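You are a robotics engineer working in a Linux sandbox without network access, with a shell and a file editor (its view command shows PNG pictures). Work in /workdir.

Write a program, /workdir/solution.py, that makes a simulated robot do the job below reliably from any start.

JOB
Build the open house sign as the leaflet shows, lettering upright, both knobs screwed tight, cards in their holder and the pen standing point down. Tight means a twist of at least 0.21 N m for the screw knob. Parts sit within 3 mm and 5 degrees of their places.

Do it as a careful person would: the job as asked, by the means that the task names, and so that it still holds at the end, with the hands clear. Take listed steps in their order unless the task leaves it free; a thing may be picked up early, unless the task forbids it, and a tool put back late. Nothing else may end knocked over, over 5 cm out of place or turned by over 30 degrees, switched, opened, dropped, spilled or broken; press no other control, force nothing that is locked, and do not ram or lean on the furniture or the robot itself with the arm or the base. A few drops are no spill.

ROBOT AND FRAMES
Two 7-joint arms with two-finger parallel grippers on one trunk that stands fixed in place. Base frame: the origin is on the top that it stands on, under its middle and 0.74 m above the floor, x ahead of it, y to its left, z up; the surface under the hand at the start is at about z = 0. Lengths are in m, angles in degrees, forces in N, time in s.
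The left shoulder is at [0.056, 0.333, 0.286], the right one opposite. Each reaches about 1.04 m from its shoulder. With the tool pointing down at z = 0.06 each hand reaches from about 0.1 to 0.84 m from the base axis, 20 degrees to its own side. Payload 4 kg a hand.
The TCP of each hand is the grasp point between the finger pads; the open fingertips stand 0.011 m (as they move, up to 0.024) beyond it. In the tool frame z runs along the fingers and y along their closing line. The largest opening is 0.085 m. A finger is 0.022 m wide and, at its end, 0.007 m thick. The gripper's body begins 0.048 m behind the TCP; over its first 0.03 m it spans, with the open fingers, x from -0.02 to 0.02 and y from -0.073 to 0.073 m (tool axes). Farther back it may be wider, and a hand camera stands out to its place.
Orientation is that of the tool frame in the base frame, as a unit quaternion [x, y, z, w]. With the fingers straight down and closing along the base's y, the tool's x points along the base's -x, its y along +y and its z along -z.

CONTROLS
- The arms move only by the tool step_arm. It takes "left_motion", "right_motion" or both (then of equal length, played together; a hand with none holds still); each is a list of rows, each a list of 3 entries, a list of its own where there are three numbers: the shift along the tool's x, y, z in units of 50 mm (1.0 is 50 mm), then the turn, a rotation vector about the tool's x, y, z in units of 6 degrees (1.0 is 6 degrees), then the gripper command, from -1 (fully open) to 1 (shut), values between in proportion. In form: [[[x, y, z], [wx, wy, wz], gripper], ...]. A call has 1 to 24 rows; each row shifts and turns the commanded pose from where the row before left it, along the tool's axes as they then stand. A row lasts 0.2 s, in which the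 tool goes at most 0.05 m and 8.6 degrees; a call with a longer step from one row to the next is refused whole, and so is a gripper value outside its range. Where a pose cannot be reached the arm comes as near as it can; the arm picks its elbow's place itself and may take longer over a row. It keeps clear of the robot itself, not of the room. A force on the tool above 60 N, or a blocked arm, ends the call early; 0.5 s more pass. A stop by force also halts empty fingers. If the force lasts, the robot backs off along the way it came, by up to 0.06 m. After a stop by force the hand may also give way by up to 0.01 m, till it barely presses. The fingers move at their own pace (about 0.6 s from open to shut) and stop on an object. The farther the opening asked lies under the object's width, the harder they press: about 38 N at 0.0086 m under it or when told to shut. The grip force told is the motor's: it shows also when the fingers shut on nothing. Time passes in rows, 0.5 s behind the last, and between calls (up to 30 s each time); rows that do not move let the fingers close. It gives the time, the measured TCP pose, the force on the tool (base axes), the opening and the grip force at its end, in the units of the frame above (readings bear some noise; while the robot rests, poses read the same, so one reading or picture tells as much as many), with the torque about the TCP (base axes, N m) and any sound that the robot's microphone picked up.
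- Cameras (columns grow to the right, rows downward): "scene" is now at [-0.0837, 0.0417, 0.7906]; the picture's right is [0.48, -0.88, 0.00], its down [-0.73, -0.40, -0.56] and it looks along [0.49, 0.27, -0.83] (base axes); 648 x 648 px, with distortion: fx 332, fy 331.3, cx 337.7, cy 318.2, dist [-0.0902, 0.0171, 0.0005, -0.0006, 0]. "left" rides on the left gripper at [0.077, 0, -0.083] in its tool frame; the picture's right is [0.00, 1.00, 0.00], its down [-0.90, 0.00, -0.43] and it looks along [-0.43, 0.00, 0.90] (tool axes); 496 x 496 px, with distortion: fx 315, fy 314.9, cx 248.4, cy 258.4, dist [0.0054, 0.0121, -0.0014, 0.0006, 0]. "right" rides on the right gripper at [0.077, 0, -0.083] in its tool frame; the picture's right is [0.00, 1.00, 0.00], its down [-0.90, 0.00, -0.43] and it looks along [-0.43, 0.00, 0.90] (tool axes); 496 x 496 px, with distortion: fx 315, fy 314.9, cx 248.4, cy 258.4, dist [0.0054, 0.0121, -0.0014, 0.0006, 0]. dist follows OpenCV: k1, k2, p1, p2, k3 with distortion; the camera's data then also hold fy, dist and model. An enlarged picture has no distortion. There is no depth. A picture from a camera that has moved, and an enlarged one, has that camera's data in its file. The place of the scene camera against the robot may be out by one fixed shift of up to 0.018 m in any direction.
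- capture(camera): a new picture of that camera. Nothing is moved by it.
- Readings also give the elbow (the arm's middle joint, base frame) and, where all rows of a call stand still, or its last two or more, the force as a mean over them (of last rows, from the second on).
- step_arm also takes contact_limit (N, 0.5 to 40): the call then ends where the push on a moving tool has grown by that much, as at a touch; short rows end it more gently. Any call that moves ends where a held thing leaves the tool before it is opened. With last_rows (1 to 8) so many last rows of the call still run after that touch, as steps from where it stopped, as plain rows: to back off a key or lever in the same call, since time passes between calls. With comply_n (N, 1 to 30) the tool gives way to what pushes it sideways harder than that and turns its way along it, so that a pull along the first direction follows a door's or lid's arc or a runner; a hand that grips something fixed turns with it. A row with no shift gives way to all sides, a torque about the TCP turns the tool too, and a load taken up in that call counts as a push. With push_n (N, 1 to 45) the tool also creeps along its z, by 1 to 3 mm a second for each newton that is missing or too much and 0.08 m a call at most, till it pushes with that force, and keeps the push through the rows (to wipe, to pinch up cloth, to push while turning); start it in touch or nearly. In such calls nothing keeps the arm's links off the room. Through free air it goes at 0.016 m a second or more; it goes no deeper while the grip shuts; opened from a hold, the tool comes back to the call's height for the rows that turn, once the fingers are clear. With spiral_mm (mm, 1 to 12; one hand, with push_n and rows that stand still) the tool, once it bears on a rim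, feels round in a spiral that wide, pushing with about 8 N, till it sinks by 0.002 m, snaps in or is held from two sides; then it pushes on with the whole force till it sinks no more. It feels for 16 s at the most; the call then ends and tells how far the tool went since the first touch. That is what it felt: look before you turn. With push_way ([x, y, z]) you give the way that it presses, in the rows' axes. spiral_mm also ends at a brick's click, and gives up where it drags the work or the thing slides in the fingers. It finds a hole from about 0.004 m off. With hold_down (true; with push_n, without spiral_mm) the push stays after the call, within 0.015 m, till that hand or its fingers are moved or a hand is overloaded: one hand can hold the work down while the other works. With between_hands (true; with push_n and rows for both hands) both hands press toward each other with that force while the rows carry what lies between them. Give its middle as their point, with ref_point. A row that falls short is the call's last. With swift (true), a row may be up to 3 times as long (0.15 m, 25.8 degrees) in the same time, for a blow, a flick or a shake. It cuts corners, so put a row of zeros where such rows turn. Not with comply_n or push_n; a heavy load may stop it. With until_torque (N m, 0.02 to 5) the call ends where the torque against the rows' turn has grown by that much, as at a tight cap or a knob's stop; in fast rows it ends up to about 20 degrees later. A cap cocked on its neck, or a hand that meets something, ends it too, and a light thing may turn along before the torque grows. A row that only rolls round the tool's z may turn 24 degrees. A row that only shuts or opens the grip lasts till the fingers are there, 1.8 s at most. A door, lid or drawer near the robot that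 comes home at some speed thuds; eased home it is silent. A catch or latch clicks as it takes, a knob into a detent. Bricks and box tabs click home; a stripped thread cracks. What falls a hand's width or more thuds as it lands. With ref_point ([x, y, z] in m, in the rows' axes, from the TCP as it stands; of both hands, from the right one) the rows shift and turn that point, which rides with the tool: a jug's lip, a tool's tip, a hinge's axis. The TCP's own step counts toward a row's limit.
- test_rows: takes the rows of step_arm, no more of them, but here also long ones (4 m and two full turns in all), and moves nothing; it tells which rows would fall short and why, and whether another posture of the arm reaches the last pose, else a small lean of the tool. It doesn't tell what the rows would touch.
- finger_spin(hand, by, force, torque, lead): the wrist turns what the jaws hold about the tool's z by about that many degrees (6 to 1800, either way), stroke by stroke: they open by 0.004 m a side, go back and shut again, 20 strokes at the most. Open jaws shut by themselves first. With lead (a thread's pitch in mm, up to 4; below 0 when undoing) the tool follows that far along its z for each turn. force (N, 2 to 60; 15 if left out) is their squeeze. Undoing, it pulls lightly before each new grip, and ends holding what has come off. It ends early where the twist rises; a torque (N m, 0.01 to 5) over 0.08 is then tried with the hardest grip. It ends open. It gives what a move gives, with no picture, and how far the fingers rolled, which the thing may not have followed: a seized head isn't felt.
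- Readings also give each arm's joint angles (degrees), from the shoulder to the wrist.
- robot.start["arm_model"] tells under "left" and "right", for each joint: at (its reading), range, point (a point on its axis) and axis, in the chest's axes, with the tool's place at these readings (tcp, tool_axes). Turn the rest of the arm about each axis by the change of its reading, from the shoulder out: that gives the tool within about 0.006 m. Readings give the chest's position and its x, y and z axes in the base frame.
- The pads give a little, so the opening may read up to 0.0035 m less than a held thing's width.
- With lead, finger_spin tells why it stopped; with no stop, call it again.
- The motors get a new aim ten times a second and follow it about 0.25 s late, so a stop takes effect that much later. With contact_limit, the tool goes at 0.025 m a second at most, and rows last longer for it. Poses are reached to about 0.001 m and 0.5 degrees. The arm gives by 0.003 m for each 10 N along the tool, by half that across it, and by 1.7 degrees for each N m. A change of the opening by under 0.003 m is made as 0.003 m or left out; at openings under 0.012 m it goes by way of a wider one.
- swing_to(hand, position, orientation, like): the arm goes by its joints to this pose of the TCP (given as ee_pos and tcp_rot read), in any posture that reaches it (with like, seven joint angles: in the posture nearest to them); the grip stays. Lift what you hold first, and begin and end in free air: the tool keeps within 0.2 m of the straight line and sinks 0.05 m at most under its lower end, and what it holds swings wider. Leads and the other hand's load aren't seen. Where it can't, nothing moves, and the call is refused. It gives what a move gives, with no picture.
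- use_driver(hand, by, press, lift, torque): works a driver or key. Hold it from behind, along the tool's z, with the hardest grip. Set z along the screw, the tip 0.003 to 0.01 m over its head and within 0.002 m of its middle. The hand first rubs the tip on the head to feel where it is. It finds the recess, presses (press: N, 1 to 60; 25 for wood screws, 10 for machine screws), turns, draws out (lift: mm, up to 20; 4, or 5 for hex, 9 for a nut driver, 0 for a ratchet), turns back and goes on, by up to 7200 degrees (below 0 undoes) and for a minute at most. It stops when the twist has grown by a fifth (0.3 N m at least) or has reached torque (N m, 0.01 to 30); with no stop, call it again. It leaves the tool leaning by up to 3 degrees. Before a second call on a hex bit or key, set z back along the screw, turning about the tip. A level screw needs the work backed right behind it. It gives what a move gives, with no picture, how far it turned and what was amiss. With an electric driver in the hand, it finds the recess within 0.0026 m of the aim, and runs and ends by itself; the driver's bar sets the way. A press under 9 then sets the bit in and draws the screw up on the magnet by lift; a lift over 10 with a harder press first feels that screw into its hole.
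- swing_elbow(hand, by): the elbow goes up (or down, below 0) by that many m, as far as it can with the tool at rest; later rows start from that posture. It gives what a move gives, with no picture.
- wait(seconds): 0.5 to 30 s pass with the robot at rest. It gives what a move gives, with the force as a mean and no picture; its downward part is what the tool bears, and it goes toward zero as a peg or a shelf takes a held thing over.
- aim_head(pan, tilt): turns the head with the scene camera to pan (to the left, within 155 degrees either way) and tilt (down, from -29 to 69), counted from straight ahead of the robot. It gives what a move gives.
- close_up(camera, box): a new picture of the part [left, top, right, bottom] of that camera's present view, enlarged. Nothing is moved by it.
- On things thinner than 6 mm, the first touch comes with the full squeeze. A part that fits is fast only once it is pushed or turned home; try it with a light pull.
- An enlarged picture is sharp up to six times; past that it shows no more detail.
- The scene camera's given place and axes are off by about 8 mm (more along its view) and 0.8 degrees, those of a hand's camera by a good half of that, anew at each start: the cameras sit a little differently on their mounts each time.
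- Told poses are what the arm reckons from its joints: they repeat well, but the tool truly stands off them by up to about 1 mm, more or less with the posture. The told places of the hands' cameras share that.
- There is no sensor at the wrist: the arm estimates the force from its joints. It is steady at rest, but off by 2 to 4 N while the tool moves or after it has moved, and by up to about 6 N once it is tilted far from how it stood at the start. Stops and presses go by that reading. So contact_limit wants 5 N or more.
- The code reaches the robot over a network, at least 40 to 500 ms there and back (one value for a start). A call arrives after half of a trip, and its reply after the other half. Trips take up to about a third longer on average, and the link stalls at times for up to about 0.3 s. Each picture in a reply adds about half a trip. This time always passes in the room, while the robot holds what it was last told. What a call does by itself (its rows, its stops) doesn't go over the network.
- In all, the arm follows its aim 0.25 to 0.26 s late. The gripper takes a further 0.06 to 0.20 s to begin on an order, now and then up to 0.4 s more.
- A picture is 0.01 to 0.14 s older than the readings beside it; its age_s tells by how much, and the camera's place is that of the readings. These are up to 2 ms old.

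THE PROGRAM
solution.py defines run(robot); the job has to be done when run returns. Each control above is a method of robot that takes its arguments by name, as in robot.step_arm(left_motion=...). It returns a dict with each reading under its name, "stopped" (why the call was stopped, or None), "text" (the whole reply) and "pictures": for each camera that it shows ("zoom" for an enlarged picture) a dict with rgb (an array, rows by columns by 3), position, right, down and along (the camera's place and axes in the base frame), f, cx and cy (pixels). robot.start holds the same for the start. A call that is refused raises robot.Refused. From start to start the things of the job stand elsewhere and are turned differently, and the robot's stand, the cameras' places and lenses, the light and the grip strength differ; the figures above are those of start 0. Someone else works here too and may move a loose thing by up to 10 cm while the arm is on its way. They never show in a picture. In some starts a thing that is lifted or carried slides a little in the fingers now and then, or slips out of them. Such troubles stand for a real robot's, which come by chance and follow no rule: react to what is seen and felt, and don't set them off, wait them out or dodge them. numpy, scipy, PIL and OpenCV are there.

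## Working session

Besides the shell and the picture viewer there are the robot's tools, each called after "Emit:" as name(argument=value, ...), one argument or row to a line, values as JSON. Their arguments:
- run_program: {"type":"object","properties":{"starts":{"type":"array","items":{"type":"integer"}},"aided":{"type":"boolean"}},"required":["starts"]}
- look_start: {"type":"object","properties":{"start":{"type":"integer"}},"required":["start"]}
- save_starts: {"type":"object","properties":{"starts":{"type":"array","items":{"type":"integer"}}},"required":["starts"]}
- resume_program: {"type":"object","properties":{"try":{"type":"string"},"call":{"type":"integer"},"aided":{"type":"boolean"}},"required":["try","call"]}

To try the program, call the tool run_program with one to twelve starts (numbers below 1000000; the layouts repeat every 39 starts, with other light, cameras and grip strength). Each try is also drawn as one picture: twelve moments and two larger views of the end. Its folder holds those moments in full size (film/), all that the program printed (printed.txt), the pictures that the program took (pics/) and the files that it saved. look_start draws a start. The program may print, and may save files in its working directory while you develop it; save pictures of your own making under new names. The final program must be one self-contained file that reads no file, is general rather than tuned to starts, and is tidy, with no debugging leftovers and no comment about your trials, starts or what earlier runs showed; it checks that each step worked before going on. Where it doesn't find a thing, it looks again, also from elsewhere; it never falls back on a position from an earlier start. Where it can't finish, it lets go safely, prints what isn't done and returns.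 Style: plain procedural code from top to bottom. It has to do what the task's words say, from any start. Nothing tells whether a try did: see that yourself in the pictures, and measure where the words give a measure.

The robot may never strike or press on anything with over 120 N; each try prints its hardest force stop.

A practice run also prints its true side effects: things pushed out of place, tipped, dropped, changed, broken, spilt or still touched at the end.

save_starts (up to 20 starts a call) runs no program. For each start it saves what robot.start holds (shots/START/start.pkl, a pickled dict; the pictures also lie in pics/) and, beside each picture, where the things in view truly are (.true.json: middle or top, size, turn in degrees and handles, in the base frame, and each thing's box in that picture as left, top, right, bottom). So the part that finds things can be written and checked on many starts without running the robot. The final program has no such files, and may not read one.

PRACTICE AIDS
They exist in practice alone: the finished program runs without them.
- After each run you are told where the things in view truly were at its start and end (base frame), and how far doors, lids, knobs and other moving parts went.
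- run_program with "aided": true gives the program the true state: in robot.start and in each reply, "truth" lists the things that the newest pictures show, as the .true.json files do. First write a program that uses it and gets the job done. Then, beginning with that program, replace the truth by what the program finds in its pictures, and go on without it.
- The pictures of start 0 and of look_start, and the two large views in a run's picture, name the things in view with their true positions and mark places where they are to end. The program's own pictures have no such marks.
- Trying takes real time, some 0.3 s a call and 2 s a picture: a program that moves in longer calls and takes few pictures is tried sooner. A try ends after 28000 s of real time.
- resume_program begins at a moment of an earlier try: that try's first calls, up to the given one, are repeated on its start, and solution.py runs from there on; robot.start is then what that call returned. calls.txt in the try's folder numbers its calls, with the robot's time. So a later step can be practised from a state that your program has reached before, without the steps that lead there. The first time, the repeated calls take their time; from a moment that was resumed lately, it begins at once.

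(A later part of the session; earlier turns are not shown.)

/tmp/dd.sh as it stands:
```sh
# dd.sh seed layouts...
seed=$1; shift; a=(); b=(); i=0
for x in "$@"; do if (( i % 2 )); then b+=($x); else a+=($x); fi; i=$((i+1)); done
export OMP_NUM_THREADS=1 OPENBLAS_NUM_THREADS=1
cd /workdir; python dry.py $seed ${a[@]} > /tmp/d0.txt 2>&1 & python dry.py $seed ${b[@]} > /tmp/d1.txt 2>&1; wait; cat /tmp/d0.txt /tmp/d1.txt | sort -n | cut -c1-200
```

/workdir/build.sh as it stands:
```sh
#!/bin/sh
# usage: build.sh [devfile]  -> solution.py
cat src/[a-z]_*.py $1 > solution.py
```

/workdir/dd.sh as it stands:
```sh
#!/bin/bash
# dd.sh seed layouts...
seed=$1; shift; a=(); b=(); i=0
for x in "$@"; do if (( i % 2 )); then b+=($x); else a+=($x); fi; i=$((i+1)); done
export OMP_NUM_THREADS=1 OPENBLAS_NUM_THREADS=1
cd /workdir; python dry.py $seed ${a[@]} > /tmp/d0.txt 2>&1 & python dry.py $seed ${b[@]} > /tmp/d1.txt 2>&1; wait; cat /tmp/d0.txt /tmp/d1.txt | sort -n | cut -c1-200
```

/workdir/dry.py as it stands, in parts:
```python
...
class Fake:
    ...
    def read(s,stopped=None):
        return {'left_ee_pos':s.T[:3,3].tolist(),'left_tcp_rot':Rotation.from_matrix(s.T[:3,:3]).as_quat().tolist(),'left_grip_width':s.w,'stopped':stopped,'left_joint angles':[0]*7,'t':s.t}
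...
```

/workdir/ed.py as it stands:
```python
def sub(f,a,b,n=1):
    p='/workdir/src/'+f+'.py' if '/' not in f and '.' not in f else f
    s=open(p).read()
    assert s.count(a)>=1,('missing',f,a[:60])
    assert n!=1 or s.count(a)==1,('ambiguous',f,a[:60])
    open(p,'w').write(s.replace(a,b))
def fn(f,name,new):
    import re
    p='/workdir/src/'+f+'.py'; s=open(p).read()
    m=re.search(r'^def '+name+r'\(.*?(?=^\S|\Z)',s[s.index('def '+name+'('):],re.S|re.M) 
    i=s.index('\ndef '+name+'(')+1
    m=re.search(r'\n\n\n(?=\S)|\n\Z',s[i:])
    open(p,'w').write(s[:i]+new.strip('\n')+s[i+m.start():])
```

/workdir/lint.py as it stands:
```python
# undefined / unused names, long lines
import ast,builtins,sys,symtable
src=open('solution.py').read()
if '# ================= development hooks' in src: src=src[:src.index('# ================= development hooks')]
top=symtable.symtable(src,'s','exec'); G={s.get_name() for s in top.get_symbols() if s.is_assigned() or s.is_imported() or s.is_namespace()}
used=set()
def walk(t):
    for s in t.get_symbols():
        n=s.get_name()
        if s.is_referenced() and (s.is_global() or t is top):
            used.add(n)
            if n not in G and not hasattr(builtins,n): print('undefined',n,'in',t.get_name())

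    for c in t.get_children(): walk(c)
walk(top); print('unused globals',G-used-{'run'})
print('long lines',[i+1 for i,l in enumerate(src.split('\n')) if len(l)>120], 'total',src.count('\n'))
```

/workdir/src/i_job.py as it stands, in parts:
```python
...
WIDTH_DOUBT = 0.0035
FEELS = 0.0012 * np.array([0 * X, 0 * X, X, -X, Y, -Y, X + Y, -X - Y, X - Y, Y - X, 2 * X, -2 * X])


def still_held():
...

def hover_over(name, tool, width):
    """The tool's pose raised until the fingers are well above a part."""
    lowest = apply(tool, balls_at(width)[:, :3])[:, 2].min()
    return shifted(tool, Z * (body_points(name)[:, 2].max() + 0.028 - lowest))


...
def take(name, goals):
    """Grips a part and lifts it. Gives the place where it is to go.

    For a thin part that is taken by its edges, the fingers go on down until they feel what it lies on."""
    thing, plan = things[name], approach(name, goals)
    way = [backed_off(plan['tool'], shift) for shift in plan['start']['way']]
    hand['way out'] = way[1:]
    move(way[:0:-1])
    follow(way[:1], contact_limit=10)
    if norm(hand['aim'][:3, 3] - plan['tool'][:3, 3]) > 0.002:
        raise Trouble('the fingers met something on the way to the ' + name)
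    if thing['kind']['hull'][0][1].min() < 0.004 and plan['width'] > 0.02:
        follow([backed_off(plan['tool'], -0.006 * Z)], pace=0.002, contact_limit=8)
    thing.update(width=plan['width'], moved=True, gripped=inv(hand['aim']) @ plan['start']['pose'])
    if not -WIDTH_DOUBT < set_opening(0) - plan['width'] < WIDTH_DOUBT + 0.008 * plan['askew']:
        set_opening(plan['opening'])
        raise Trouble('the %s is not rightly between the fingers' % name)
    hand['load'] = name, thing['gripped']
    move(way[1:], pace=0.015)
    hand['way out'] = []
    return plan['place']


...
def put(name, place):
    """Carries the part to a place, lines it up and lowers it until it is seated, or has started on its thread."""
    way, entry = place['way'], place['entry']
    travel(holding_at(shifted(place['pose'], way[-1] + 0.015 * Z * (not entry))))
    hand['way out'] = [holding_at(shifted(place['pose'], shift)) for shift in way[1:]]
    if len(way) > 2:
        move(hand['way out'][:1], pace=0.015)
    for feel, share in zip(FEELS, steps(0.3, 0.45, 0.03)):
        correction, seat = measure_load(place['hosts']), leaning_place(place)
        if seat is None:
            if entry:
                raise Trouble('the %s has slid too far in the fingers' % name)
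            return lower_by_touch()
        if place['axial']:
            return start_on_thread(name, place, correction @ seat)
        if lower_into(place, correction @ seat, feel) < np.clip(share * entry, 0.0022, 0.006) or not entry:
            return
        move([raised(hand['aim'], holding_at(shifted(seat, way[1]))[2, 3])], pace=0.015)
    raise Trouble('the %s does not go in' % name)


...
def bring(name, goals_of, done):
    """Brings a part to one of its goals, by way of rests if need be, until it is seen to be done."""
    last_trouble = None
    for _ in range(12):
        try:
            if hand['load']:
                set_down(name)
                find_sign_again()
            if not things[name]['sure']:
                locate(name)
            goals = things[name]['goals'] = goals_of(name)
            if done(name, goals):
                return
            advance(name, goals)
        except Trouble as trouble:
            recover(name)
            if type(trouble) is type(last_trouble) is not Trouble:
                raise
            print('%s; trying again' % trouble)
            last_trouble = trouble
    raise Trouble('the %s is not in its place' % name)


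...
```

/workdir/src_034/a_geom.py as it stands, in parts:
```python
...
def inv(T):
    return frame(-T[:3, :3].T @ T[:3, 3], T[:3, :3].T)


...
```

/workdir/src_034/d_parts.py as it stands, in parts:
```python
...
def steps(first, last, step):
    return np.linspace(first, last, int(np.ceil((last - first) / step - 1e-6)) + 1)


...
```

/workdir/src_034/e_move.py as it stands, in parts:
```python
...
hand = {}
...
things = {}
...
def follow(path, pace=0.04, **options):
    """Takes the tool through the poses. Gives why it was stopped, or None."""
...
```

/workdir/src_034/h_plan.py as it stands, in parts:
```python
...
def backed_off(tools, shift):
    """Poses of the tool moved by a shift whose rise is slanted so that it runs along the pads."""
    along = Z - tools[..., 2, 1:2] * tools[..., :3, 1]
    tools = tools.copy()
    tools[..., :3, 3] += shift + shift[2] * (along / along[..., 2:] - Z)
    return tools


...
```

View /workdir/a.png

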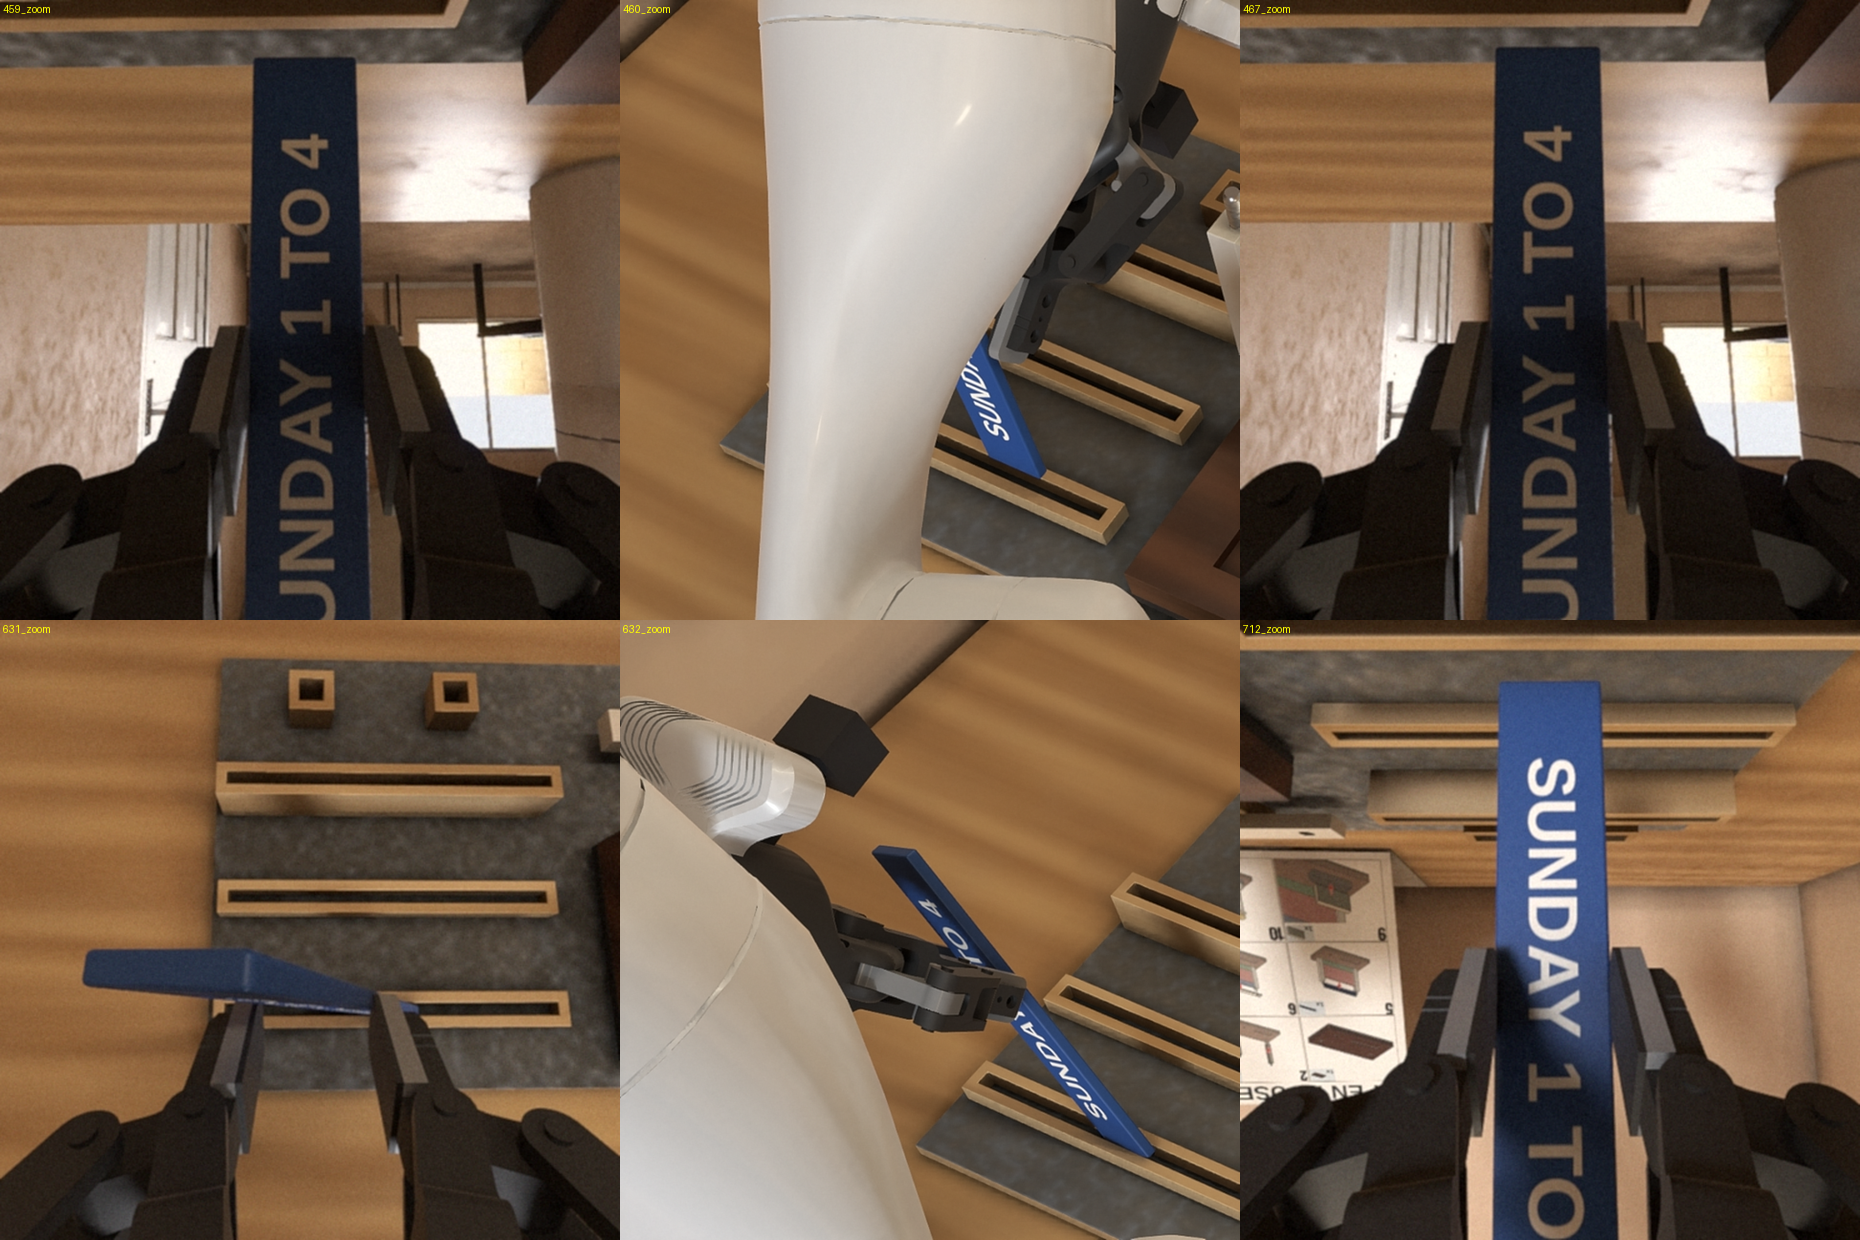

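```bash
cd /workdir && cat > /tmp/p.py <<'E'
exec(open('/workdir/ed.py').read())
sub('i_job','''X - Y, Y - X, 2 * X, -2 * X])
''','''X - Y, Y - X, 2 * X, -2 * X])
FEELS_ACROSS_SLOT = 0.0022 * np.outer([0, -1, 1, -2, 2, -3], X)
''')
sub('i_job','''def hover_over(name, tool, width):''','''def by_edges(name):
    """Whether a part is a thin one that is taken by its edges."""
    return things[name]['kind']['hull'][0][1].min() < 0.004 and things[name]['width'] > 0.02


def hover_over(name, tool, width):''')
sub('i_job','''    if thing['kind']['hull'][0][1].min() < 0.004 and plan['width'] > 0.02:
        follow([backed_off(plan['tool'], -0.006 * Z)], pace=0.002, contact_limit=8)
    thing.update(width=plan['width'], moved=True, gripped=inv(hand['aim']) @ plan['start']['pose'])
''','''    thing.update(width=plan['width'], moved=True)
    if by_edges(name):
        follow([backed_off(plan['tool'], -0.006 * Z)], pace=0.002, contact_limit=8)
    thing['gripped'] = inv(hand['aim']) @ plan['start']['pose']
''')
sub('i_job','''    For a thin part that is taken by its edges, the fingers go on down until they feel what it lies on."""''','''    To get hold of a thin part's edges, the fingers go on down until they feel what it lies on."""''')
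sub('i_job','''zip(FEELS, steps(0.3, 0.45, 0.03))''','''zip(FEELS_ACROSS_SLOT if by_edges(name) else FEELS, steps(0.3, 0.45, 0.03))''')
sub('i_job','''    last_trouble = None
    for _ in range(12):''','''    last_trouble = None
    for _ in range(18):''')
E
python /tmp/p.py; cat drops_027.txt; echo
python - <<'E'
rest=['rail','first knob','second knob','holder','cards','pen']
g=['red panel','blue strip']+rest
D={259:{'skip':rest},
 310:{'skip':g,'green strip':[1]},311:{'skip':g,'green strip':[2]},312:{'skip':g,'green strip':[5]},313:{'skip':g,'green strip':[8]},314:{'skip':g,'green strip':[3]},
 315:{'skip':rest,'blue strip':[1]},316:{'skip':rest,'blue strip':[2]},317:{'skip':rest,'blue strip':[2]},318:{'skip':rest,'blue strip':[4]},319:{'skip':rest,'blue strip':[7]},320:{'skip':rest,'blue strip':[3]}}
open('/workdir/drops.txt','w').write(repr(D))
E
grep -n "DROPS.get" dev.py | cut -c1-260; grep -h "TEST DROP" runs/027*/log.txt | cut -c1-120
```

```text
(lambda K:{
90:{'skip':K,'green strip':[9],'holder':[4],'pen':[3]},
106:{'skip':K,'blue strip':[8],'cards':[5],'pen':[8]},
120:{'skip':K,'first post':[4],'green strip':[6],'rail':[8]},
121:{'skip':K,'second post':[8],'blue strip':[5],'holder':[8],'cards':[8]},
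122:{'skip':K,'first post':[9],'green strip':[11],'pen':[5]},
123:{'skip':K,'second post':[3],'blue strip':[10],'rail':[4],'cards':[3]},
124:{'skip':K,'red panel':[6],'holder':[2],'pen':[6]},
125:{'skip':K,'red panel':[9],'cards':[6]},
126:{'skip':K,'green strip':[4],'blue strip':[7],'pen':[10]},
128:{'skip':K,'first post':[6],'second post':[11],'rail':[10],'holder':[6]},
130:{'skip':['holder','cards','pen'],'first knob':[5,24],'second knob':[26]},
131:{'skip':K,'green strip':[8],'blue strip':[12],'cards':[10]},
})(['first knob','second knob'])

24:            if k=='step_arm' and 'left_motion' in a and hand.get('load') and DROPS.get(hand['load'][0]) and not set(a)-{'left_motion'} and a['left_motion'][0][2]==1:
241 473.3    TEST DROP blue strip [0.2492, 0.5464, 0.2694] 0.0
353 699.3    TEST DROP cards [0.4453, 0.1265, 0.2357] 0.0
440 862.9    TEST DROP pen [0.3161, 0.1683, 0.338] 0.0
 85 194.3    TEST DROP first post [0.4554, 0.6393, 0.3168] 0.0
117 221.6    TEST DROP second post [0.3896, 0.5028, 0.2638] 0.0
246 402.8    TEST DROP blue strip [0.2589, 0.5947, 0.2318] 0.0
332 568.4    TEST DROP holder [0.2641, 0.0832, 0.2627] 0.0
423 716.9    TEST DROP cards [0.4865, 0.0779, 0.2728] 0.0
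 85 193.1    TEST DROP first post [0.406, 0.5271, 0.3544] 0.0
177 334.8    TEST DROP green strip [0.3536, 0.4453, 0.2727] 0.0
463 797.7    TEST DROP pen [0.4243, 0.1038, 0.3055] 0.0
112 217.4    TEST DROP second post [0.4551, 0.7397, 0.2551] 0.0
241 402.7    TEST DROP blue strip [0.3201, 0.5798, 0.272] 0.0
353 570.4    TEST DROP rail [0.4297, 0.452, 0.1845] 0.0
433 701.1    TEST DROP cards [0.3583, 0.0929, 0.1797] 0.0
186 326.4    TEST DROP red panel [0.3879, 0.646, 0.3097] 0.0
319 512.3    TEST DROP holder [0.198, 0.0108, 0.0804] 0.0
444 709.9    TEST DROP pen [0.4268, 0.1538, 0.3402] 0.0
188 330.8    TEST DROP red panel [0.3943, 0.4949, 0.3152] 0.0
310 566.8    TEST DROP cards [0.4593, 0.0341, 0.2465] 0.0
144 292.9    TEST DROP green strip [0.325, 0.6398, 0.1991] 0.0
242 472.5    TEST DROP blue strip [0.2608, 0.646, 0.268] 0.0
553 1041.8    TEST DROP pen [0.3539, 0.2546, 0.3499] 0.0
 84 175.5    TEST DROP first post [0.4462, 0.464, 0.2192] 0.0
156 308.3    TEST DROP second post [0.4726, 0.5831, 0.2196] 0.0
401 771.1    TEST DROP holder [0.1931, -0.0067, 0.2753] 0.0
 96 211.9    TEST DROP first knob [0.3037, 0.117, 0.0838] 0.0
118 247.8    TEST DROP first knob [0.2625, 0.0534, 0.0964] 0.0
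189 363.6    TEST DROP second knob [0.4771, 0.2224, 0.0839] 0.0
147 296.0    TEST DROP green strip [0.3466, 0.6237, 0.2714] 0.0
297 592.1    TEST DROP cards [0.4343, 0.2369, 0.2832] 0.0
210 473.9    TEST DROP holder [0.1935, 0.0172, 0.1736] 0.0
451 845.3    TEST DROP pen [0.4245, 0.1048, 0.1783] 0.0
```

```bash
cd /workdir && ./build.sh dev.py && python lint.py && cp -r src src_036; timeout 200 ./dd.sh 0 3 2>&1 | tail -5
```

```text
unused globals {'hand_balls'}
long lines [] total 2209
```

```bash
cd /workdir && cat drops.txt && echo && cat dd.sh && ls runs | tail -3 && cat build.sh && grep -c "FEELS_ACROSS_SLOT" solution.py && python -c "import ast;ast.parse(open('solution.py').read())"
```

```text
{259: {'skip': ['rail', 'first knob', 'second knob', 'holder', 'cards', 'pen']}, 310: {'skip': ['red panel', 'blue strip', 'rail', 'first knob', 'second knob', 'holder', 'cards', 'pen'], 'green strip': [1]}, 311: {'skip': ['red panel', 'blue strip', 'rail', 'first knob', 'second knob', 'holder', 'cards', 'pen'], 'green strip': [2]}, 312: {'skip': ['red panel', 'blue strip', 'rail', 'first knob', 'second knob', 'holder', 'cards', 'pen'], 'green strip': [5]}, 313: {'skip': ['red panel', 'blue strip', 'rail', 'first knob', 'second knob', 'holder', 'cards', 'pen'], 'green strip': [8]}, 314: {'skip': ['red panel', 'blue strip', 'rail', 'first knob', 'second knob', 'holder', 'cards', 'pen'], 'green strip': [3]}, 315: {'skip': ['rail', 'first knob', 'second knob', 'holder', 'cards', 'pen'], 'blue strip': [1]}, 316: {'skip': ['rail', 'first knob', 'second knob', 'holder', 'cards', 'pen'], 'blue strip': [2]}, 317: {'skip': ['rail', 'first knob', 'second knob', 'holder', 'cards', 'pen'], 'blue strip': [2]}, 318: {'skip': ['rail', 'first knob', 'second knob', 'holder', 'cards', 'pen'],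 'blue strip': [4]}, 319: {'skip': ['rail', 'first knob', 'second knob', 'holder', 'cards', 'pen'], 'blue strip': [7]}, 320: {'skip': ['rail', 'first knob', 'second knob', 'holder', 'cards', 'pen'], 'blue strip': [3]}}
#!/bin/bash
# dd.sh seed layouts...
seed=$1; shift; a=(); b=(); i=0
for x in "$@"; do if (( i % 2 )); then b+=($x); else a+=($x); fi; i=$((i+1)); done
export OMP_NUM_THREADS=1 OPENBLAS_NUM_THREADS=1
cd /workdir; python dry.py $seed ${a[@]} > /tmp/d0.txt 2>&1 & python dry.py $seed ${b[@]} > /tmp/d1.txt 2>&1; wait; cat /tmp/d0.txt /tmp/d1.txt | sort -n | cut -c1-200
034_start302
034_start309
035_start302
#!/bin/sh
# usage: build.sh [devfile]  -> solution.py
cat src/[a-z]_*.py $1 > solution.py
2
```

Emit:
run_program(
  aided=true,
  starts=[259,310,311,312,313,314,315,316,317,318,319,320],
)

```text
start 259: the program ran to its end; ended at 917 s after 513 calls; force stops 0; side effects: none; picture: runs/036_start259/film.png
truly, at the start (base frame, m): grooved post middle [0.405, 0.69, 0.101], turned -90.0 degrees; grooved post middle [0.405, 0.6, 0.101], turned 90.0 degrees; green sign strip middle [0.275, 0.645, 0.023], turned -90.0 degrees; red sign panel middle [0.34, 0.645, 0.051], turned -90.0 degrees; blue sign strip middle [0.21, 0.645, 0.023], turned -90.0 degrees; cap rail middle [0.38, 0.39, 0.025], turned -90.0 degrees; card holder middle [0.189, 0.142, 0.022], turned -54.0 degrees; business card pack middle [0.299, 0.02, 0.032], turned 63.0 degrees; guest pen middle [0.375, 0.155, 0.072], turned -90.0 degrees; screw knob middle [0.219, 0.236, 0.023], turned 109.0 degrees; screw knob middle [0.316, 0.17, 0.023], turned -108.0 degrees; sign leaflet middle [0.564, 0.262, 0.133], turned -88.0 degrees; studio microphone middle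 [0.4, -0.188, 0.069], turned -90.0 degrees; white lead middle [0.312, -0.203, 0.003]
truly, at the end (base frame, m): grooved post middle [0.28, 0.488, 0.109], turned -89.0 degrees; grooved post middle [0.28, 0.292, 0.109], turned 90.0 degrees; green sign strip middle [0.28, 0.389, 0.049], turned -90.0 degrees; red sign panel middle [0.28, 0.389, 0.107], turned -90.0 degrees; blue sign strip middle [0.279, 0.389, 0.165], turned -90.0 degrees; cap rail middle [0.38, 0.39, 0.025], turned -90.0 degrees; card holder middle [0.189, 0.142, 0.022], turned -54.0 degrees; business card pack middle [0.299, 0.019, 0.032], turned 62.0 degrees; guest pen middle [0.375, 0.155, 0.072], turned -90.0 degrees; screw knob middle [0.219, 0.236, 0.023], turned 109.0 degrees; screw knob middle [0.316, 0.17, 0.023], turned -108.0 degrees; wiring chart middle [0.629, -0.5, 0.188], turned -90.0 degrees; sign base middle [0.245, 0.39, 0.021], turned -90.0 degrees; sign parts board middle [0.305, 0.39, 0.017], turned -90.0 degrees; sign leaflet middle [0.564, 0.262, 0.133], turned -88.0 degrees

start 310: the program ran to its end; ended at 367 s after 198 calls; force stops 0; side effects: none; picture: runs/036_start310/film.png
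truly, at the start (base frame, m): grooved post middle [0.405, 0.69, 0.101], turned -90.0 degrees; grooved post middle [0.405, 0.6, 0.101], turned 90.0 degrees; green sign strip middle [0.275, 0.645, 0.023], turned -90.0 degrees; red sign panel middle [0.34, 0.645, 0.051], turned -90.0 degrees; blue sign strip middle [0.21, 0.645, 0.023], turned -90.0 degrees; cap rail middle [0.38, 0.39, 0.025], turned -90.0 degrees; card holder middle [0.215, 0.055, 0.022], turned -74.0 degrees; business card pack middle [0.315, 0.154, 0.034], turned 131.0 degrees; guest pen middle [0.375, 0.155, 0.072], turned -90.0 degrees; screw knob middle [0.171, 0.234, 0.023], turned 115.0 degrees; screw knob middle [0.488, 0.32, 0.015], turned -38.0 degrees; studio microphone middle [0.4, -0.188, 0.069], turned -90.0 degrees; white lead middle [0.312, -0.203, 0.003]; blue lead middle [0.246, -0.203, 0.003]; red lead middle [0.18, -0.203, 0.003]
truly, at the end (base frame, m): grooved post middle [0.28, 0.488, 0.109], turned -91.0 degrees; grooved post middle [0.28, 0.292, 0.109], turned 90.0 degrees; green sign strip middle [0.28, 0.39, 0.049], turned -90.0 degrees; red sign panel middle [0.34, 0.645, 0.051], turned -90.0 degrees; blue sign strip middle [0.21, 0.645, 0.023], turned -90.0 degrees; cap rail middle [0.38, 0.39, 0.025], turned -90.0 degrees; card holder middle [0.215, 0.055, 0.022], turned -74.0 degrees; business card pack middle [0.315, 0.154, 0.034], turned 131.0 degrees; guest pen middle [0.375, 0.155, 0.072], turned -90.0 degrees; screw knob middle [0.171, 0.234, 0.023], turned 115.0 degrees; screw knob middle [0.488, 0.32, 0.015], turned -38.0 degrees; wiring chart middle [0.629, -0.5, 0.188], turned -90.0 degrees; sign base middle [0.245, 0.39, 0.021], turned -90.0 degrees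; sign parts board middle [0.305, 0.39, 0.017], turned -90.0 degrees; sign leaflet middle [0.601, 0.376, 0.133], turned -91.0 degrees

start 311: the program ran to its end; ended at 344 s after 192 calls; force stops 0; side effects: none; picture: runs/036_start311/film.png
truly, at the start (base frame, m): grooved post middle [0.455, 0.69, 0.101], turned -90.0 degrees; grooved post middle [0.455, 0.6, 0.101], turned 90.0 degrees; green sign strip middle [0.325, 0.645, 0.023], turned -90.0 degrees; red sign panel middle [0.39, 0.645, 0.051], turned -90.0 degrees; blue sign strip middle [0.26, 0.645, 0.023], turned -90.0 degrees; cap rail middle [0.43, 0.39, 0.025], turned -90.0 degrees; card holder middle [0.148, 0.138, 0.014], turned 89.0 degrees; business card pack middle [0.368, 0.064, 0.034], turned 87.0 degrees; guest pen middle [0.425, 0.155, 0.072], turned -90.0 degrees; screw knob middle [0.305, 0.121, 0.023], turned -177.0 degrees; screw knob middle [0.451, 0.237, 0.023], turned 147.0 degrees; studio microphone middle [0.45, -0.188, 0.069], turned -90.0 degrees; white lead middle [0.362, -0.203, 0.003]; blue lead middle [0.296, -0.203, 0.003]; sign parts board middle [0.355, 0.39, 0.017], turned -90.0 degrees; sign base middle [0.295, 0.39, 0.021], turned -90.0 degrees
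truly, at the end (base frame, m): grooved post middle [0.33, 0.488, 0.109], turned -91.0 degrees; grooved post middle [0.33, 0.292, 0.109], turned 90.0 degrees; green sign strip middle [0.329, 0.391, 0.049], turned -90.0 degrees; red sign panel middle [0.39, 0.645, 0.051], turned -90.0 degrees; blue sign strip middle [0.26, 0.645, 0.023], turned -90.0 degrees; cap rail middle [0.43, 0.39, 0.025], turned -90.0 degrees; card holder middle [0.148, 0.138, 0.014], turned 89.0 degrees; business card pack middle [0.368, 0.064, 0.034], turned 87.0 degrees; guest pen middle [0.425, 0.155, 0.072], turned -90.0 degrees; screw knob middle [0.305, 0.121, 0.023], turned -177.0 degrees; screw knob middle [0.451, 0.237, 0.023], turned 147.0 degrees; wiring chart middle [0.679, -0.5, 0.188], turned -90.0 degrees; sign base middle [0.295, 0.39, 0.021], turned -90.0 degrees; sign parts board middle [0.355, 0.39, 0.017], turned -90.0 degrees; sign leaflet middle [0.643, 0.321, 0.133], turned -83.0 degrees

start 312: the program ran to its end; ended at 374 s after 195 calls; force stops 0; side effects: none; picture: runs/036_start312/film.png
truly, at the start (base frame, m): grooved post middle [0.405, 0.69, 0.101], turned -90.0 degrees; grooved post middle [0.405, 0.6, 0.101], turned 90.0 degrees; green sign strip middle [0.275, 0.645, 0.023], turned -90.0 degrees; red sign panel middle [0.34, 0.645, 0.051], turned -90.0 degrees; blue sign strip middle [0.21, 0.645, 0.023], turned -90.0 degrees; cap rail middle [0.38, 0.39, 0.025], turned -90.0 degrees; card holder middle [0.152, 0.119, 0.02], turned 154.0 degrees; business card pack middle [0.378, 0.061, 0.034], turned -50.0 degrees; guest pen middle [0.375, 0.155, 0.072], turned -90.0 degrees; screw knob middle [0.292, 0.249, 0.023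], turned 74.0 degrees; screw knob middle [0.382, 0.207, 0.023], turned 139.0 degrees; studio microphone middle [0.4, -0.188, 0.069], turned -90.0 degrees; white lead middle [0.312, -0.203, 0.003]; blue lead middle [0.246, -0.203, 0.003]; sign base middle [0.245, 0.39, 0.021], turned -90.0 degrees; red lead middle [0.18, -0.203, 0.003]
truly, at the end (base frame, m): grooved post middle [0.28, 0.488, 0.109], turned -90.0 degrees; grooved post middle [0.28, 0.292, 0.109], turned 90.0 degrees; green sign strip middle [0.281, 0.389, 0.049], turned -90.0 degrees; red sign panel middle [0.34, 0.645, 0.051], turned -90.0 degrees; blue sign strip middle [0.21, 0.645, 0.023], turned -90.0 degrees; cap rail middle [0.38, 0.39, 0.025], turned -90.0 degrees; card holder middle [0.152, 0.119, 0.02], turned 154.0 degrees; business card pack middle [0.378, 0.061, 0.034], turned -50.0 degrees; guest pen middle [0.375, 0.155, 0.072], turned -90.0 degrees; screw knob middle [0.292, 0.249, 0.023], turned 74.0 degrees; screw knob middle [0.382, 0.207, 0.023], turned 139.0 degrees; wiring chart middle [0.629, -0.5, 0.188], turned -90.0 degrees; sign base middle [0.245, 0.39, 0.021], turned -90.0 degrees; sign parts board middle [0.305, 0.39, 0.017], turned -90.0 degrees; sign leaflet middle [0.588, 0.439, 0.133], turned -94.0 degrees; desk camera middle [0.4, -0.313, 0.051], turned -90.0 degrees

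start 313: the program ran to its end; ended at 535 s after 229 calls; force stops 0; side effects: none; picture: runs/036_start313/film.png
truly, at the start (base frame, m): grooved post middle [0.455, 0.74, 0.101], turned -90.0 degrees; grooved post middle [0.455, 0.65, 0.101], turned 90.0 degrees; green sign strip middle [0.325, 0.695, 0.023], turned -90.0 degrees; red sign panel middle [0.39, 0.695, 0.051], turned -90.0 degrees; blue sign strip middle [0.26, 0.695, 0.023], turned -90.0 degrees; cap rail middle [0.43, 0.44, 0.025], turned -90.0 degrees; card holder middle [0.207, 0.175, 0.021], turned -19.0 degrees; business card pack middle [0.384, 0.081, 0.034], turned 83.0 degrees; guest pen middle [0.425, 0.205, 0.072], turned -90.0 degrees; screw knob middle [0.152, 0.335, 0.015], turned -147.0 degrees; screw knob middle [0.532, 0.254, 0.019], turned -3.0 degrees; sign parts board middle [0.355, 0.44, 0.017], turned -90.0 degrees; sign base middle [0.295, 0.44, 0.021], turned -90.0 degrees; studio microphone middle [0.45, -0.138, 0.069], turned -90.0 degrees; sign leaflet middle [0.654, 0.427, 0.133], turned -91.0 degrees; white lead middle [0.362, -0.153, 0.003]
truly, at the end (base frame, m): grooved post middle [0.33, 0.538, 0.109], turned -90.0 degrees; grooved post middle [0.33, 0.342, 0.109], turned 90.0 degrees; green sign strip middle [0.358, 0.664, 0.011], turned -86.0 degrees; red sign panel middle [0.39, 0.695, 0.051], turned -90.0 degrees; blue sign strip middle [0.26, 0.695, 0.023], turned -90.0 degrees; cap rail middle [0.43, 0.44, 0.025], turned -90.0 degrees; card holder middle [0.207, 0.175, 0.021], turned -19.0 degrees; business card pack middle [0.384, 0.081, 0.034], turned 83.0 degrees; guest pen middle [0.425, 0.205, 0.072], turned -90.0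 degrees; screw knob middle [0.152, 0.335, 0.015], turned -147.0 degrees; screw knob middle [0.532, 0.254, 0.019], turned -3.0 degrees; wiring chart middle [0.679, -0.45, 0.188], turned -90.0 degrees; sign base middle [0.295, 0.44, 0.021], turned -90.0 degrees; sign parts board middle [0.355, 0.44, 0.017], turned -90.0 degrees

start 314: the program ran to its end; ended at 436 s after 195 calls; force stops 0; side effects: none; picture: runs/036_start314/film.png
truly, at the start (base frame, m): grooved post middle [0.455, 0.64, 0.101], turned -90.0 degrees; grooved post middle [0.455, 0.55, 0.101], turned 90.0 degrees; green sign strip middle [0.325, 0.595, 0.023], turned -90.0 degrees; red sign panel middle [0.39, 0.595, 0.051], turned -90.0 degrees; blue sign strip middle [0.26, 0.595, 0.023], turned -90.0 degrees; cap rail middle [0.43, 0.34, 0.025], turned -90.0 degrees; card holder middle [0.22, 0.017, 0.022], turned 33.0 degrees; business card pack middle [0.531, 0.064, 0.007], turned 81.0 degrees; guest pen middle [0.425, 0.105, 0.072], turned -90.0 degrees; screw knob middle [0.295, 0.139, 0.023], turned 106.0 degrees; screw knob middle [0.376, 0.16, 0.023], turned -146.0 degrees; sign leaflet middle [0.628, 0.4, 0.133], turned -84.0 degrees; sign parts board middle [0.355, 0.34, 0.017], turned -90.0 degrees; studio microphone middle [0.45, -0.238, 0.069], turned -90.0 degrees; sign base middle [0.295, 0.34, 0.021], turned -90.0 degrees; white lead middle [0.362, -0.253, 0.003]
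truly, at the end (base frame, m): grooved post middle [0.33, 0.438, 0.109], turned -91.0 degrees; grooved post middle [0.33, 0.242, 0.109], turned 90.0 degrees; green sign strip middle [0.329, 0.34, 0.049], turned -90.0 degrees; red sign panel middle [0.39, 0.595, 0.051], turned -90.0 degrees; blue sign strip middle [0.26, 0.595, 0.023], turned -90.0 degrees; cap rail middle [0.43, 0.34, 0.025], turned -90.0 degrees; card holder middle [0.22, 0.017, 0.022], turned 33.0 degrees; business card pack middle [0.531, 0.064, 0.007], turned 81.0 degrees; guest pen middle [0.425, 0.105, 0.072], turned -90.0 degrees; screw knob middle [0.295, 0.139, 0.023], turned 106.0 degrees; screw knob middle [0.376, 0.16, 0.023], turned -146.0 degrees; wiring chart middle [0.678, -0.55, 0.188], turned -90.0 degrees; sign base middle [0.295, 0.34, 0.021], turned -90.0 degrees; sign parts board middle [0.355, 0.34, 0.017], turned -90.0 degrees; desk camera middle [0.45, -0.363, 0.051], turned -90.0 degrees; sign leaflet middle [0.628, 0.4, 0.133], turned -84.0 degrees

start 315: the program ran to its end; ended at 454 s after 268 calls; force stops 0; side effects: none; picture: runs/036_start315/film.png
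truly, at the start (base frame, m): grooved post middle [0.455, 0.64, 0.101], turned -90.0 degrees; grooved post middle [0.455, 0.55, 0.101], turned 90.0 degrees; green sign strip middle [0.325, 0.595, 0.023], turned -90.0 degrees; red sign panel middle [0.39, 0.595, 0.051], turned -90.0 degrees; blue sign strip middle [0.26, 0.595, 0.023], turned -90.0 degrees; cap rail middle [0.43, 0.34, 0.025], turned -90.0 degrees; card holder middle [0.277, 0.015, 0.022], turned -126.0 degrees; business card pack middle [0.447, 0.035, 0.034], turned 104.0 degrees; guest pen middle [0.425, 0.105, 0.072], turned -90.0 degrees; screw knob middle [0.188, 0.127, 0.015], turned -44.0 degrees; screw knob middle [0.482, 0.233, 0.023], turned -170.0 degrees; sign base middle [0.295, 0.34, 0.021], turned -90.0 degrees; sign parts board middle [0.355, 0.34, 0.017], turned -90.0 degrees; sign leaflet middle [0.622, 0.286, 0.133], turned -88.0 degrees; studio microphone middle [0.45, -0.238, 0.069], turned -90.0 degrees; white lead middle [0.362, -0.253, 0.003]
truly, at the end (base frame, m): grooved post middle [0.33, 0.438, 0.109], turned -90.0 degrees; grooved post middle [0.33, 0.242, 0.109], turned 90.0 degrees; green sign strip middle [0.331, 0.34, 0.049], turned -90.0 degrees; red sign panel middle [0.33, 0.339, 0.107], turned -90.0 degrees; blue sign strip middle [0.331, 0.34, 0.165], turned -90.0 degrees; cap rail middle [0.43, 0.34, 0.025], turned -90.0 degrees; card holder middle [0.277, 0.015, 0.022], turned -126.0 degrees; business card pack middle [0.447, 0.035, 0.034], turned 104.0 degrees; guest pen middle [0.425, 0.105, 0.072], turned -90.0 degrees; screw knob middle [0.188, 0.127, 0.015], turned -44.0 degrees; screw knob middle [0.48, 0.232, 0.023], turned -151.0 degrees;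 wiring chart middle [0.678, -0.55, 0.188], turned -90.0 degrees; sign base middle [0.295, 0.34, 0.021], turned -90.0 degrees; sign parts board middle [0.355, 0.34, 0.017], turned -90.0 degrees; sign leaflet middle [0.622, 0.286, 0.133], turned -88.0 degrees; desk camera middle [0.45, -0.363, 0.051], turned -90.0 degrees

start 316: the program ran to its end; ended at 475 s after 282 calls; force stops 0; side effects: none; picture: runs/036_start316/film.png
truly, at the start (base frame, m): grooved post middle [0.455, 0.64, 0.101], turned -90.0 degrees; grooved post middle [0.455, 0.55, 0.101], turned 90.0 degrees; green sign strip middle [0.325, 0.595, 0.023], turned -90.0 degrees; red sign panel middle [0.39, 0.595, 0.051], turned -90.0 degrees; blue sign strip middle [0.26, 0.595, 0.023], turned -90.0 degrees; cap rail middle [0.43, 0.34, 0.025], turned -90.0 degrees; card holder middle [0.238, 0.043, 0.022], turned -131.0 degrees; business card pack middle [0.466, 0.027, 0.034], turned -49.0 degrees; guest pen middle [0.425, 0.105, 0.072], turned -90.0 degrees; screw knob middle [0.172, 0.173, 0.015], turned 166.0 degrees; screw knob middle [0.476, 0.182, 0.023], turned -132.0 degrees; sign parts board middle [0.355, 0.34, 0.017], turned -90.0 degrees; sign base middle [0.295, 0.34, 0.021], turned -90.0 degrees; studio microphone middle [0.45, -0.238, 0.069], turned -90.0 degrees; sign leaflet middle [0.635, 0.248, 0.133], turned -94.0 degrees; white lead middle [0.362, -0.253, 0.003]
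truly, at the end (base frame, m): grooved post middle [0.33, 0.437, 0.109], turned -90.0 degrees; grooved post middle [0.33, 0.241, 0.109], turned 90.0 degrees; green sign strip middle [0.331, 0.339, 0.049], turned -90.0 degrees; red sign panel middle [0.33, 0.338, 0.107], turned -90.0 degrees; blue sign strip middle [0.33, 0.339, 0.165], turned -90.0 degrees; cap rail middle [0.43, 0.34, 0.025], turned -90.0 degrees; card holder middle [0.238, 0.043, 0.022], turned -131.0 degrees; business card pack middle [0.466, 0.027, 0.034], turned -49.0 degrees; guest pen middle [0.425, 0.105, 0.072], turned -90.0 degrees; screw knob middle [0.172, 0.173, 0.015], turned 166.0 degrees; screw knob middle [0.476, 0.182, 0.023], turned -132.0 degrees; wiring chart middle [0.678, -0.55, 0.188], turned -90.0 degrees; sign base middle [0.295, 0.34, 0.021], turned -90.0 degrees; sign parts board middle [0.355, 0.34, 0.017], turned -90.0 degrees; desk camera middle [0.45, -0.363, 0.051], turned -90.0 degrees; sign leaflet middle [0.635, 0.248, 0.133], turned -94.0 degrees

start 317: the program ran to its end; ended at 485 s after 275 calls; force stops 0; side effects: none; picture: runs/036_start317/film.png
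truly, at the start (base frame, m): grooved post middle [0.455, 0.64, 0.101], turned -90.0 degrees; grooved post middle [0.455, 0.55, 0.101], turned 90.0 degrees; green sign strip middle [0.325, 0.595, 0.023], turned -90.0 degrees; red sign panel middle [0.39, 0.595, 0.051], turned -90.0 degrees; blue sign strip middle [0.26, 0.595, 0.023], turned -90.0 degrees; cap rail middle [0.43, 0.34, 0.025], turned -90.0 degrees; card holder middle [0.205, -0.006, 0.021], turned 154.0 degrees; business card pack middle [0.49, 0.096, 0.034], turned 113.0 degrees; guest pen middle [0.425, 0.105, 0.072], turned -90.0 degrees; screw knob middle [0.173, 0.218, 0.015], turned -104.0 degrees; screw knob middle [0.428, 0.148, 0.023], turned -156.0 degrees; sign parts board middle [0.355, 0.34, 0.017], turned -90.0 degrees; studio microphone middle [0.45, -0.238, 0.069], turned -90.0 degrees; sign base middle [0.295, 0.34, 0.021], turned -90.0 degrees; sign leaflet middle [0.642, 0.274, 0.133], turned -86.0 degrees; white lead middle [0.362, -0.253, 0.003]
truly, at the end (base frame, m): grooved post middle [0.331, 0.438, 0.109], turned -90.0 degrees; grooved post middle [0.33, 0.242, 0.109], turned 89.0 degrees; green sign strip middle [0.331, 0.34, 0.049], turned -90.0 degrees; red sign panel middle [0.331, 0.34, 0.107], turned -90.0 degrees; blue sign strip middle [0.331, 0.34, 0.165], turned -90.0 degrees; cap rail middle [0.43, 0.34, 0.025], turned -90.0 degrees; card holder middle [0.205, -0.006, 0.021], turned 154.0 degrees; business card pack middle [0.49, 0.096, 0.034], turned 113.0 degrees; guest pen middle [0.425, 0.105, 0.072], turned -90.0 degrees; screw knob middle [0.173, 0.218, 0.015], turned -104.0 degrees; screw knob middle [0.427, 0.146, 0.023], turned -110.0 degrees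; wiring chart middle [0.678, -0.55, 0.188], turned -90.0 degrees; sign base middle [0.295, 0.34, 0.021], turned -90.0 degrees; sign parts board middle [0.355, 0.34, 0.017], turned -90.0 degrees; desk camera middle [0.45, -0.363, 0.051], turned -90.0 degrees; sign leaflet middle [0.642, 0.274, 0.133], turned -86.0 degrees

start 318: the program ran to its end; ended at 590 s after 339 calls; force stops 0; side effects: none; picture: runs/036_start318/film.png
truly, at the start (base frame, m): grooved post middle [0.455, 0.74, 0.101], turned -90.0 degrees; grooved post middle [0.455, 0.65, 0.101], turned 90.0 degrees; green sign strip middle [0.325, 0.695, 0.023], turned -90.0 degrees; red sign panel middle [0.39, 0.695, 0.051], turned -90.0 degrees; blue sign strip middle [0.26, 0.695, 0.023], turned -90.0 degrees; cap rail middle [0.43, 0.44, 0.025], turned -90.0 degrees; card holder middle [0.231, 0.179, 0.022], turned -108.0 degrees; business card pack middle [0.39, 0.129, 0.034], turned 49.0 degrees; guest pen middle [0.425, 0.205, 0.072], turned -90.0 degrees; screw knob middle [0.305, 0.167, 0.023], turned 175.0 degrees; screw knob middle [0.386, 0.238, 0.023], turned 146.0 degrees; studio microphone middle [0.45, -0.138, 0.069], turned -90.0 degrees; white lead middle [0.362, -0.153, 0.003]; blue lead middle [0.296, -0.153, 0.003]; desk camera middle [0.45, -0.263, 0.051], turned -90.0 degrees; red lead middle [0.23, -0.153, 0.003]
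truly, at the end (base frame, m): grooved post middle [0.33, 0.538, 0.109], turned -90.0 degrees; grooved post middle [0.33, 0.342, 0.109], turned 90.0 degrees; green sign strip middle [0.33, 0.439, 0.049], turned -90.0 degrees; red sign panel middle [0.329, 0.439, 0.107], turned -90.0 degrees; blue sign strip middle [0.329, 0.438, 0.165], turned -90.0 degrees; cap rail middle [0.43, 0.44, 0.025], turned -90.0 degrees; card holder middle [0.231, 0.179, 0.022], turned -108.0 degrees; business card pack middle [0.39, 0.129, 0.034], turned 49.0 degrees; guest pen middle [0.425, 0.205, 0.072], turned -90.0 degrees; screw knob middle [0.303, 0.166, 0.023], turned -170.0 degrees; screw knob middle [0.385, 0.239, 0.023], turned 127.0 degrees; wiring chart middle [0.679, -0.45, 0.188], turned -90.0 degrees; sign base middle [0.295, 0.44, 0.021], turned -90.0 degrees; sign parts board middle [0.355, 0.44, 0.017], turned -90.0 degrees; sign leaflet middle [0.619, 0.552, 0.133], turned -88.0 degrees

start 319: the program ran to its end; ended at 465 s after 268 calls; force stops 0; side effects: none; picture: runs/036_start319/film.png
truly, at the start (base frame, m): grooved post middle [0.455, 0.69, 0.101], turned -90.0 degrees; grooved post middle [0.455, 0.6, 0.101], turned 90.0 degrees; green sign strip middle [0.325, 0.645, 0.023], turned -90.0 degrees; red sign panel middle [0.39, 0.645, 0.051], turned -90.0 degrees; blue sign strip middle [0.26, 0.645, 0.023], turned -90.0 degrees; cap rail middle [0.43, 0.39, 0.025], turned -90.0 degrees; card holder middle [0.207, 0.004, 0.014], turned 148.0 degrees; business card pack middle [0.34, 0.105, 0.034], turned -90.0 degrees; guest pen middle [0.425, 0.155, 0.072], turned -90.0 degrees; screw knob middle [0.229, 0.169,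 0.023], turned -148.0 degrees; screw knob middle [0.44, 0.237, 0.023], turned 60.0 degrees; sign leaflet middle [0.614, 0.402, 0.133], turned -91.0 degrees; studio microphone middle [0.45, -0.188, 0.069], turned -90.0 degrees; sign parts board middle [0.355, 0.39, 0.017], turned -90.0 degrees; white lead middle [0.362, -0.203, 0.003]; blue lead middle [0.296, -0.203, 0.003]
truly, at the end (base frame, m): grooved post middle [0.33, 0.488, 0.109], turned -89.0 degrees; grooved post middle [0.33, 0.292, 0.109], turned 90.0 degrees; green sign strip middle [0.331, 0.389, 0.049], turned -90.0 degrees; red sign panel middle [0.33, 0.389, 0.107], turned -90.0 degrees; blue sign strip middle [0.33, 0.39, 0.165], turned -90.0 degrees; cap rail middle [0.43, 0.39, 0.025], turned -90.0 degrees; card holder middle [0.207, 0.004, 0.014], turned 148.0 degrees; business card pack middle [0.34, 0.105, 0.034], turned -90.0 degrees; guest pen middle [0.425, 0.155, 0.072], turned -90.0 degrees; screw knob middle [0.227, 0.168, 0.023], turned -135.0 degrees; screw knob middle [0.44, 0.239, 0.023], turned 89.0 degrees; wiring chart middle [0.679, -0.5, 0.188], turned -90.0 degrees; sign base middle [0.295, 0.39, 0.021], turned -90.0 degrees; sign parts board middle [0.355, 0.39, 0.017], turned -90.0 degrees; sign leaflet middle [0.614, 0.402, 0.133], turned -91.0 degrees; desk camera middle [0.45, -0.313, 0.051], turned -90.0 degrees

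start 320: the program ran to its end; ended at 727 s after 438 calls; force stops 0; side effects: none; picture: runs/036_start320/film.png
truly, at the start (base frame, m): grooved post middle [0.455, 0.64, 0.101], turned -90.0 degrees; grooved post middle [0.455, 0.55, 0.101], turned 90.0 degrees; green sign strip middle [0.325, 0.595, 0.023], turned -90.0 degrees; red sign panel middle [0.39, 0.595, 0.051], turned -90.0 degrees; blue sign strip middle [0.26, 0.595, 0.023], turned -90.0 degrees; cap rail middle [0.43, 0.34, 0.025], turned -90.0 degrees; card holder middle [0.225, 0.022, 0.022], turned 16.0 degrees; business card pack middle [0.452, 0.038, 0.034], turned -23.0 degrees; guest pen middle [0.425, 0.105, 0.072], turned -90.0 degrees; screw knob middle [0.238, 0.15, 0.023], turned -167.0 degrees; screw knob middle [0.362, 0.162, 0.023], turned -107.0 degrees; studio microphone middle [0.45, -0.238, 0.069], turned -90.0 degrees; sign base middle [0.295, 0.34, 0.021], turned -90.0 degrees; white lead middle [0.362, -0.253, 0.003]; blue lead middle [0.296, -0.253, 0.003]; sign parts board middle [0.355, 0.34, 0.017], turned -90.0 degrees
truly, at the end (base frame, m): grooved post middle [0.33, 0.437, 0.109], turned -90.0 degrees; grooved post middle [0.33, 0.242, 0.109], turned 90.0 degrees; green sign strip middle [0.33, 0.34, 0.049], turned -90.0 degrees; red sign panel middle [0.33, 0.339, 0.107], turned -90.0 degrees; blue sign strip middle [0.33, 0.339, 0.165], turned -90.0 degrees; cap rail middle [0.435, 0.341, 0.025], turned -87.0 degrees; card holder middle [0.225, 0.022, 0.022], turned 16.0 degrees; business card pack middle [0.452, 0.038, 0.034], turned -23.0 degrees; guest pen middle [0.425, 0.105, 0.072], turned -90.0 degrees; screw knob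 middle [0.238, 0.15, 0.023], turned -167.0 degrees; screw knob middle [0.362, 0.162, 0.023], turned -107.0 degrees; wiring chart middle [0.678, -0.55, 0.188], turned -90.0 degrees; sign base middle [0.295, 0.34, 0.021], turned -90.0 degrees; sign parts board middle [0.355, 0.34, 0.017], turned -90.0 degrees; sign leaflet middle [0.631, 0.375, 0.133], turned -84.0 degrees; desk camera middle [0.45, -0.363, 0.051], turned -90.0 degrees
```

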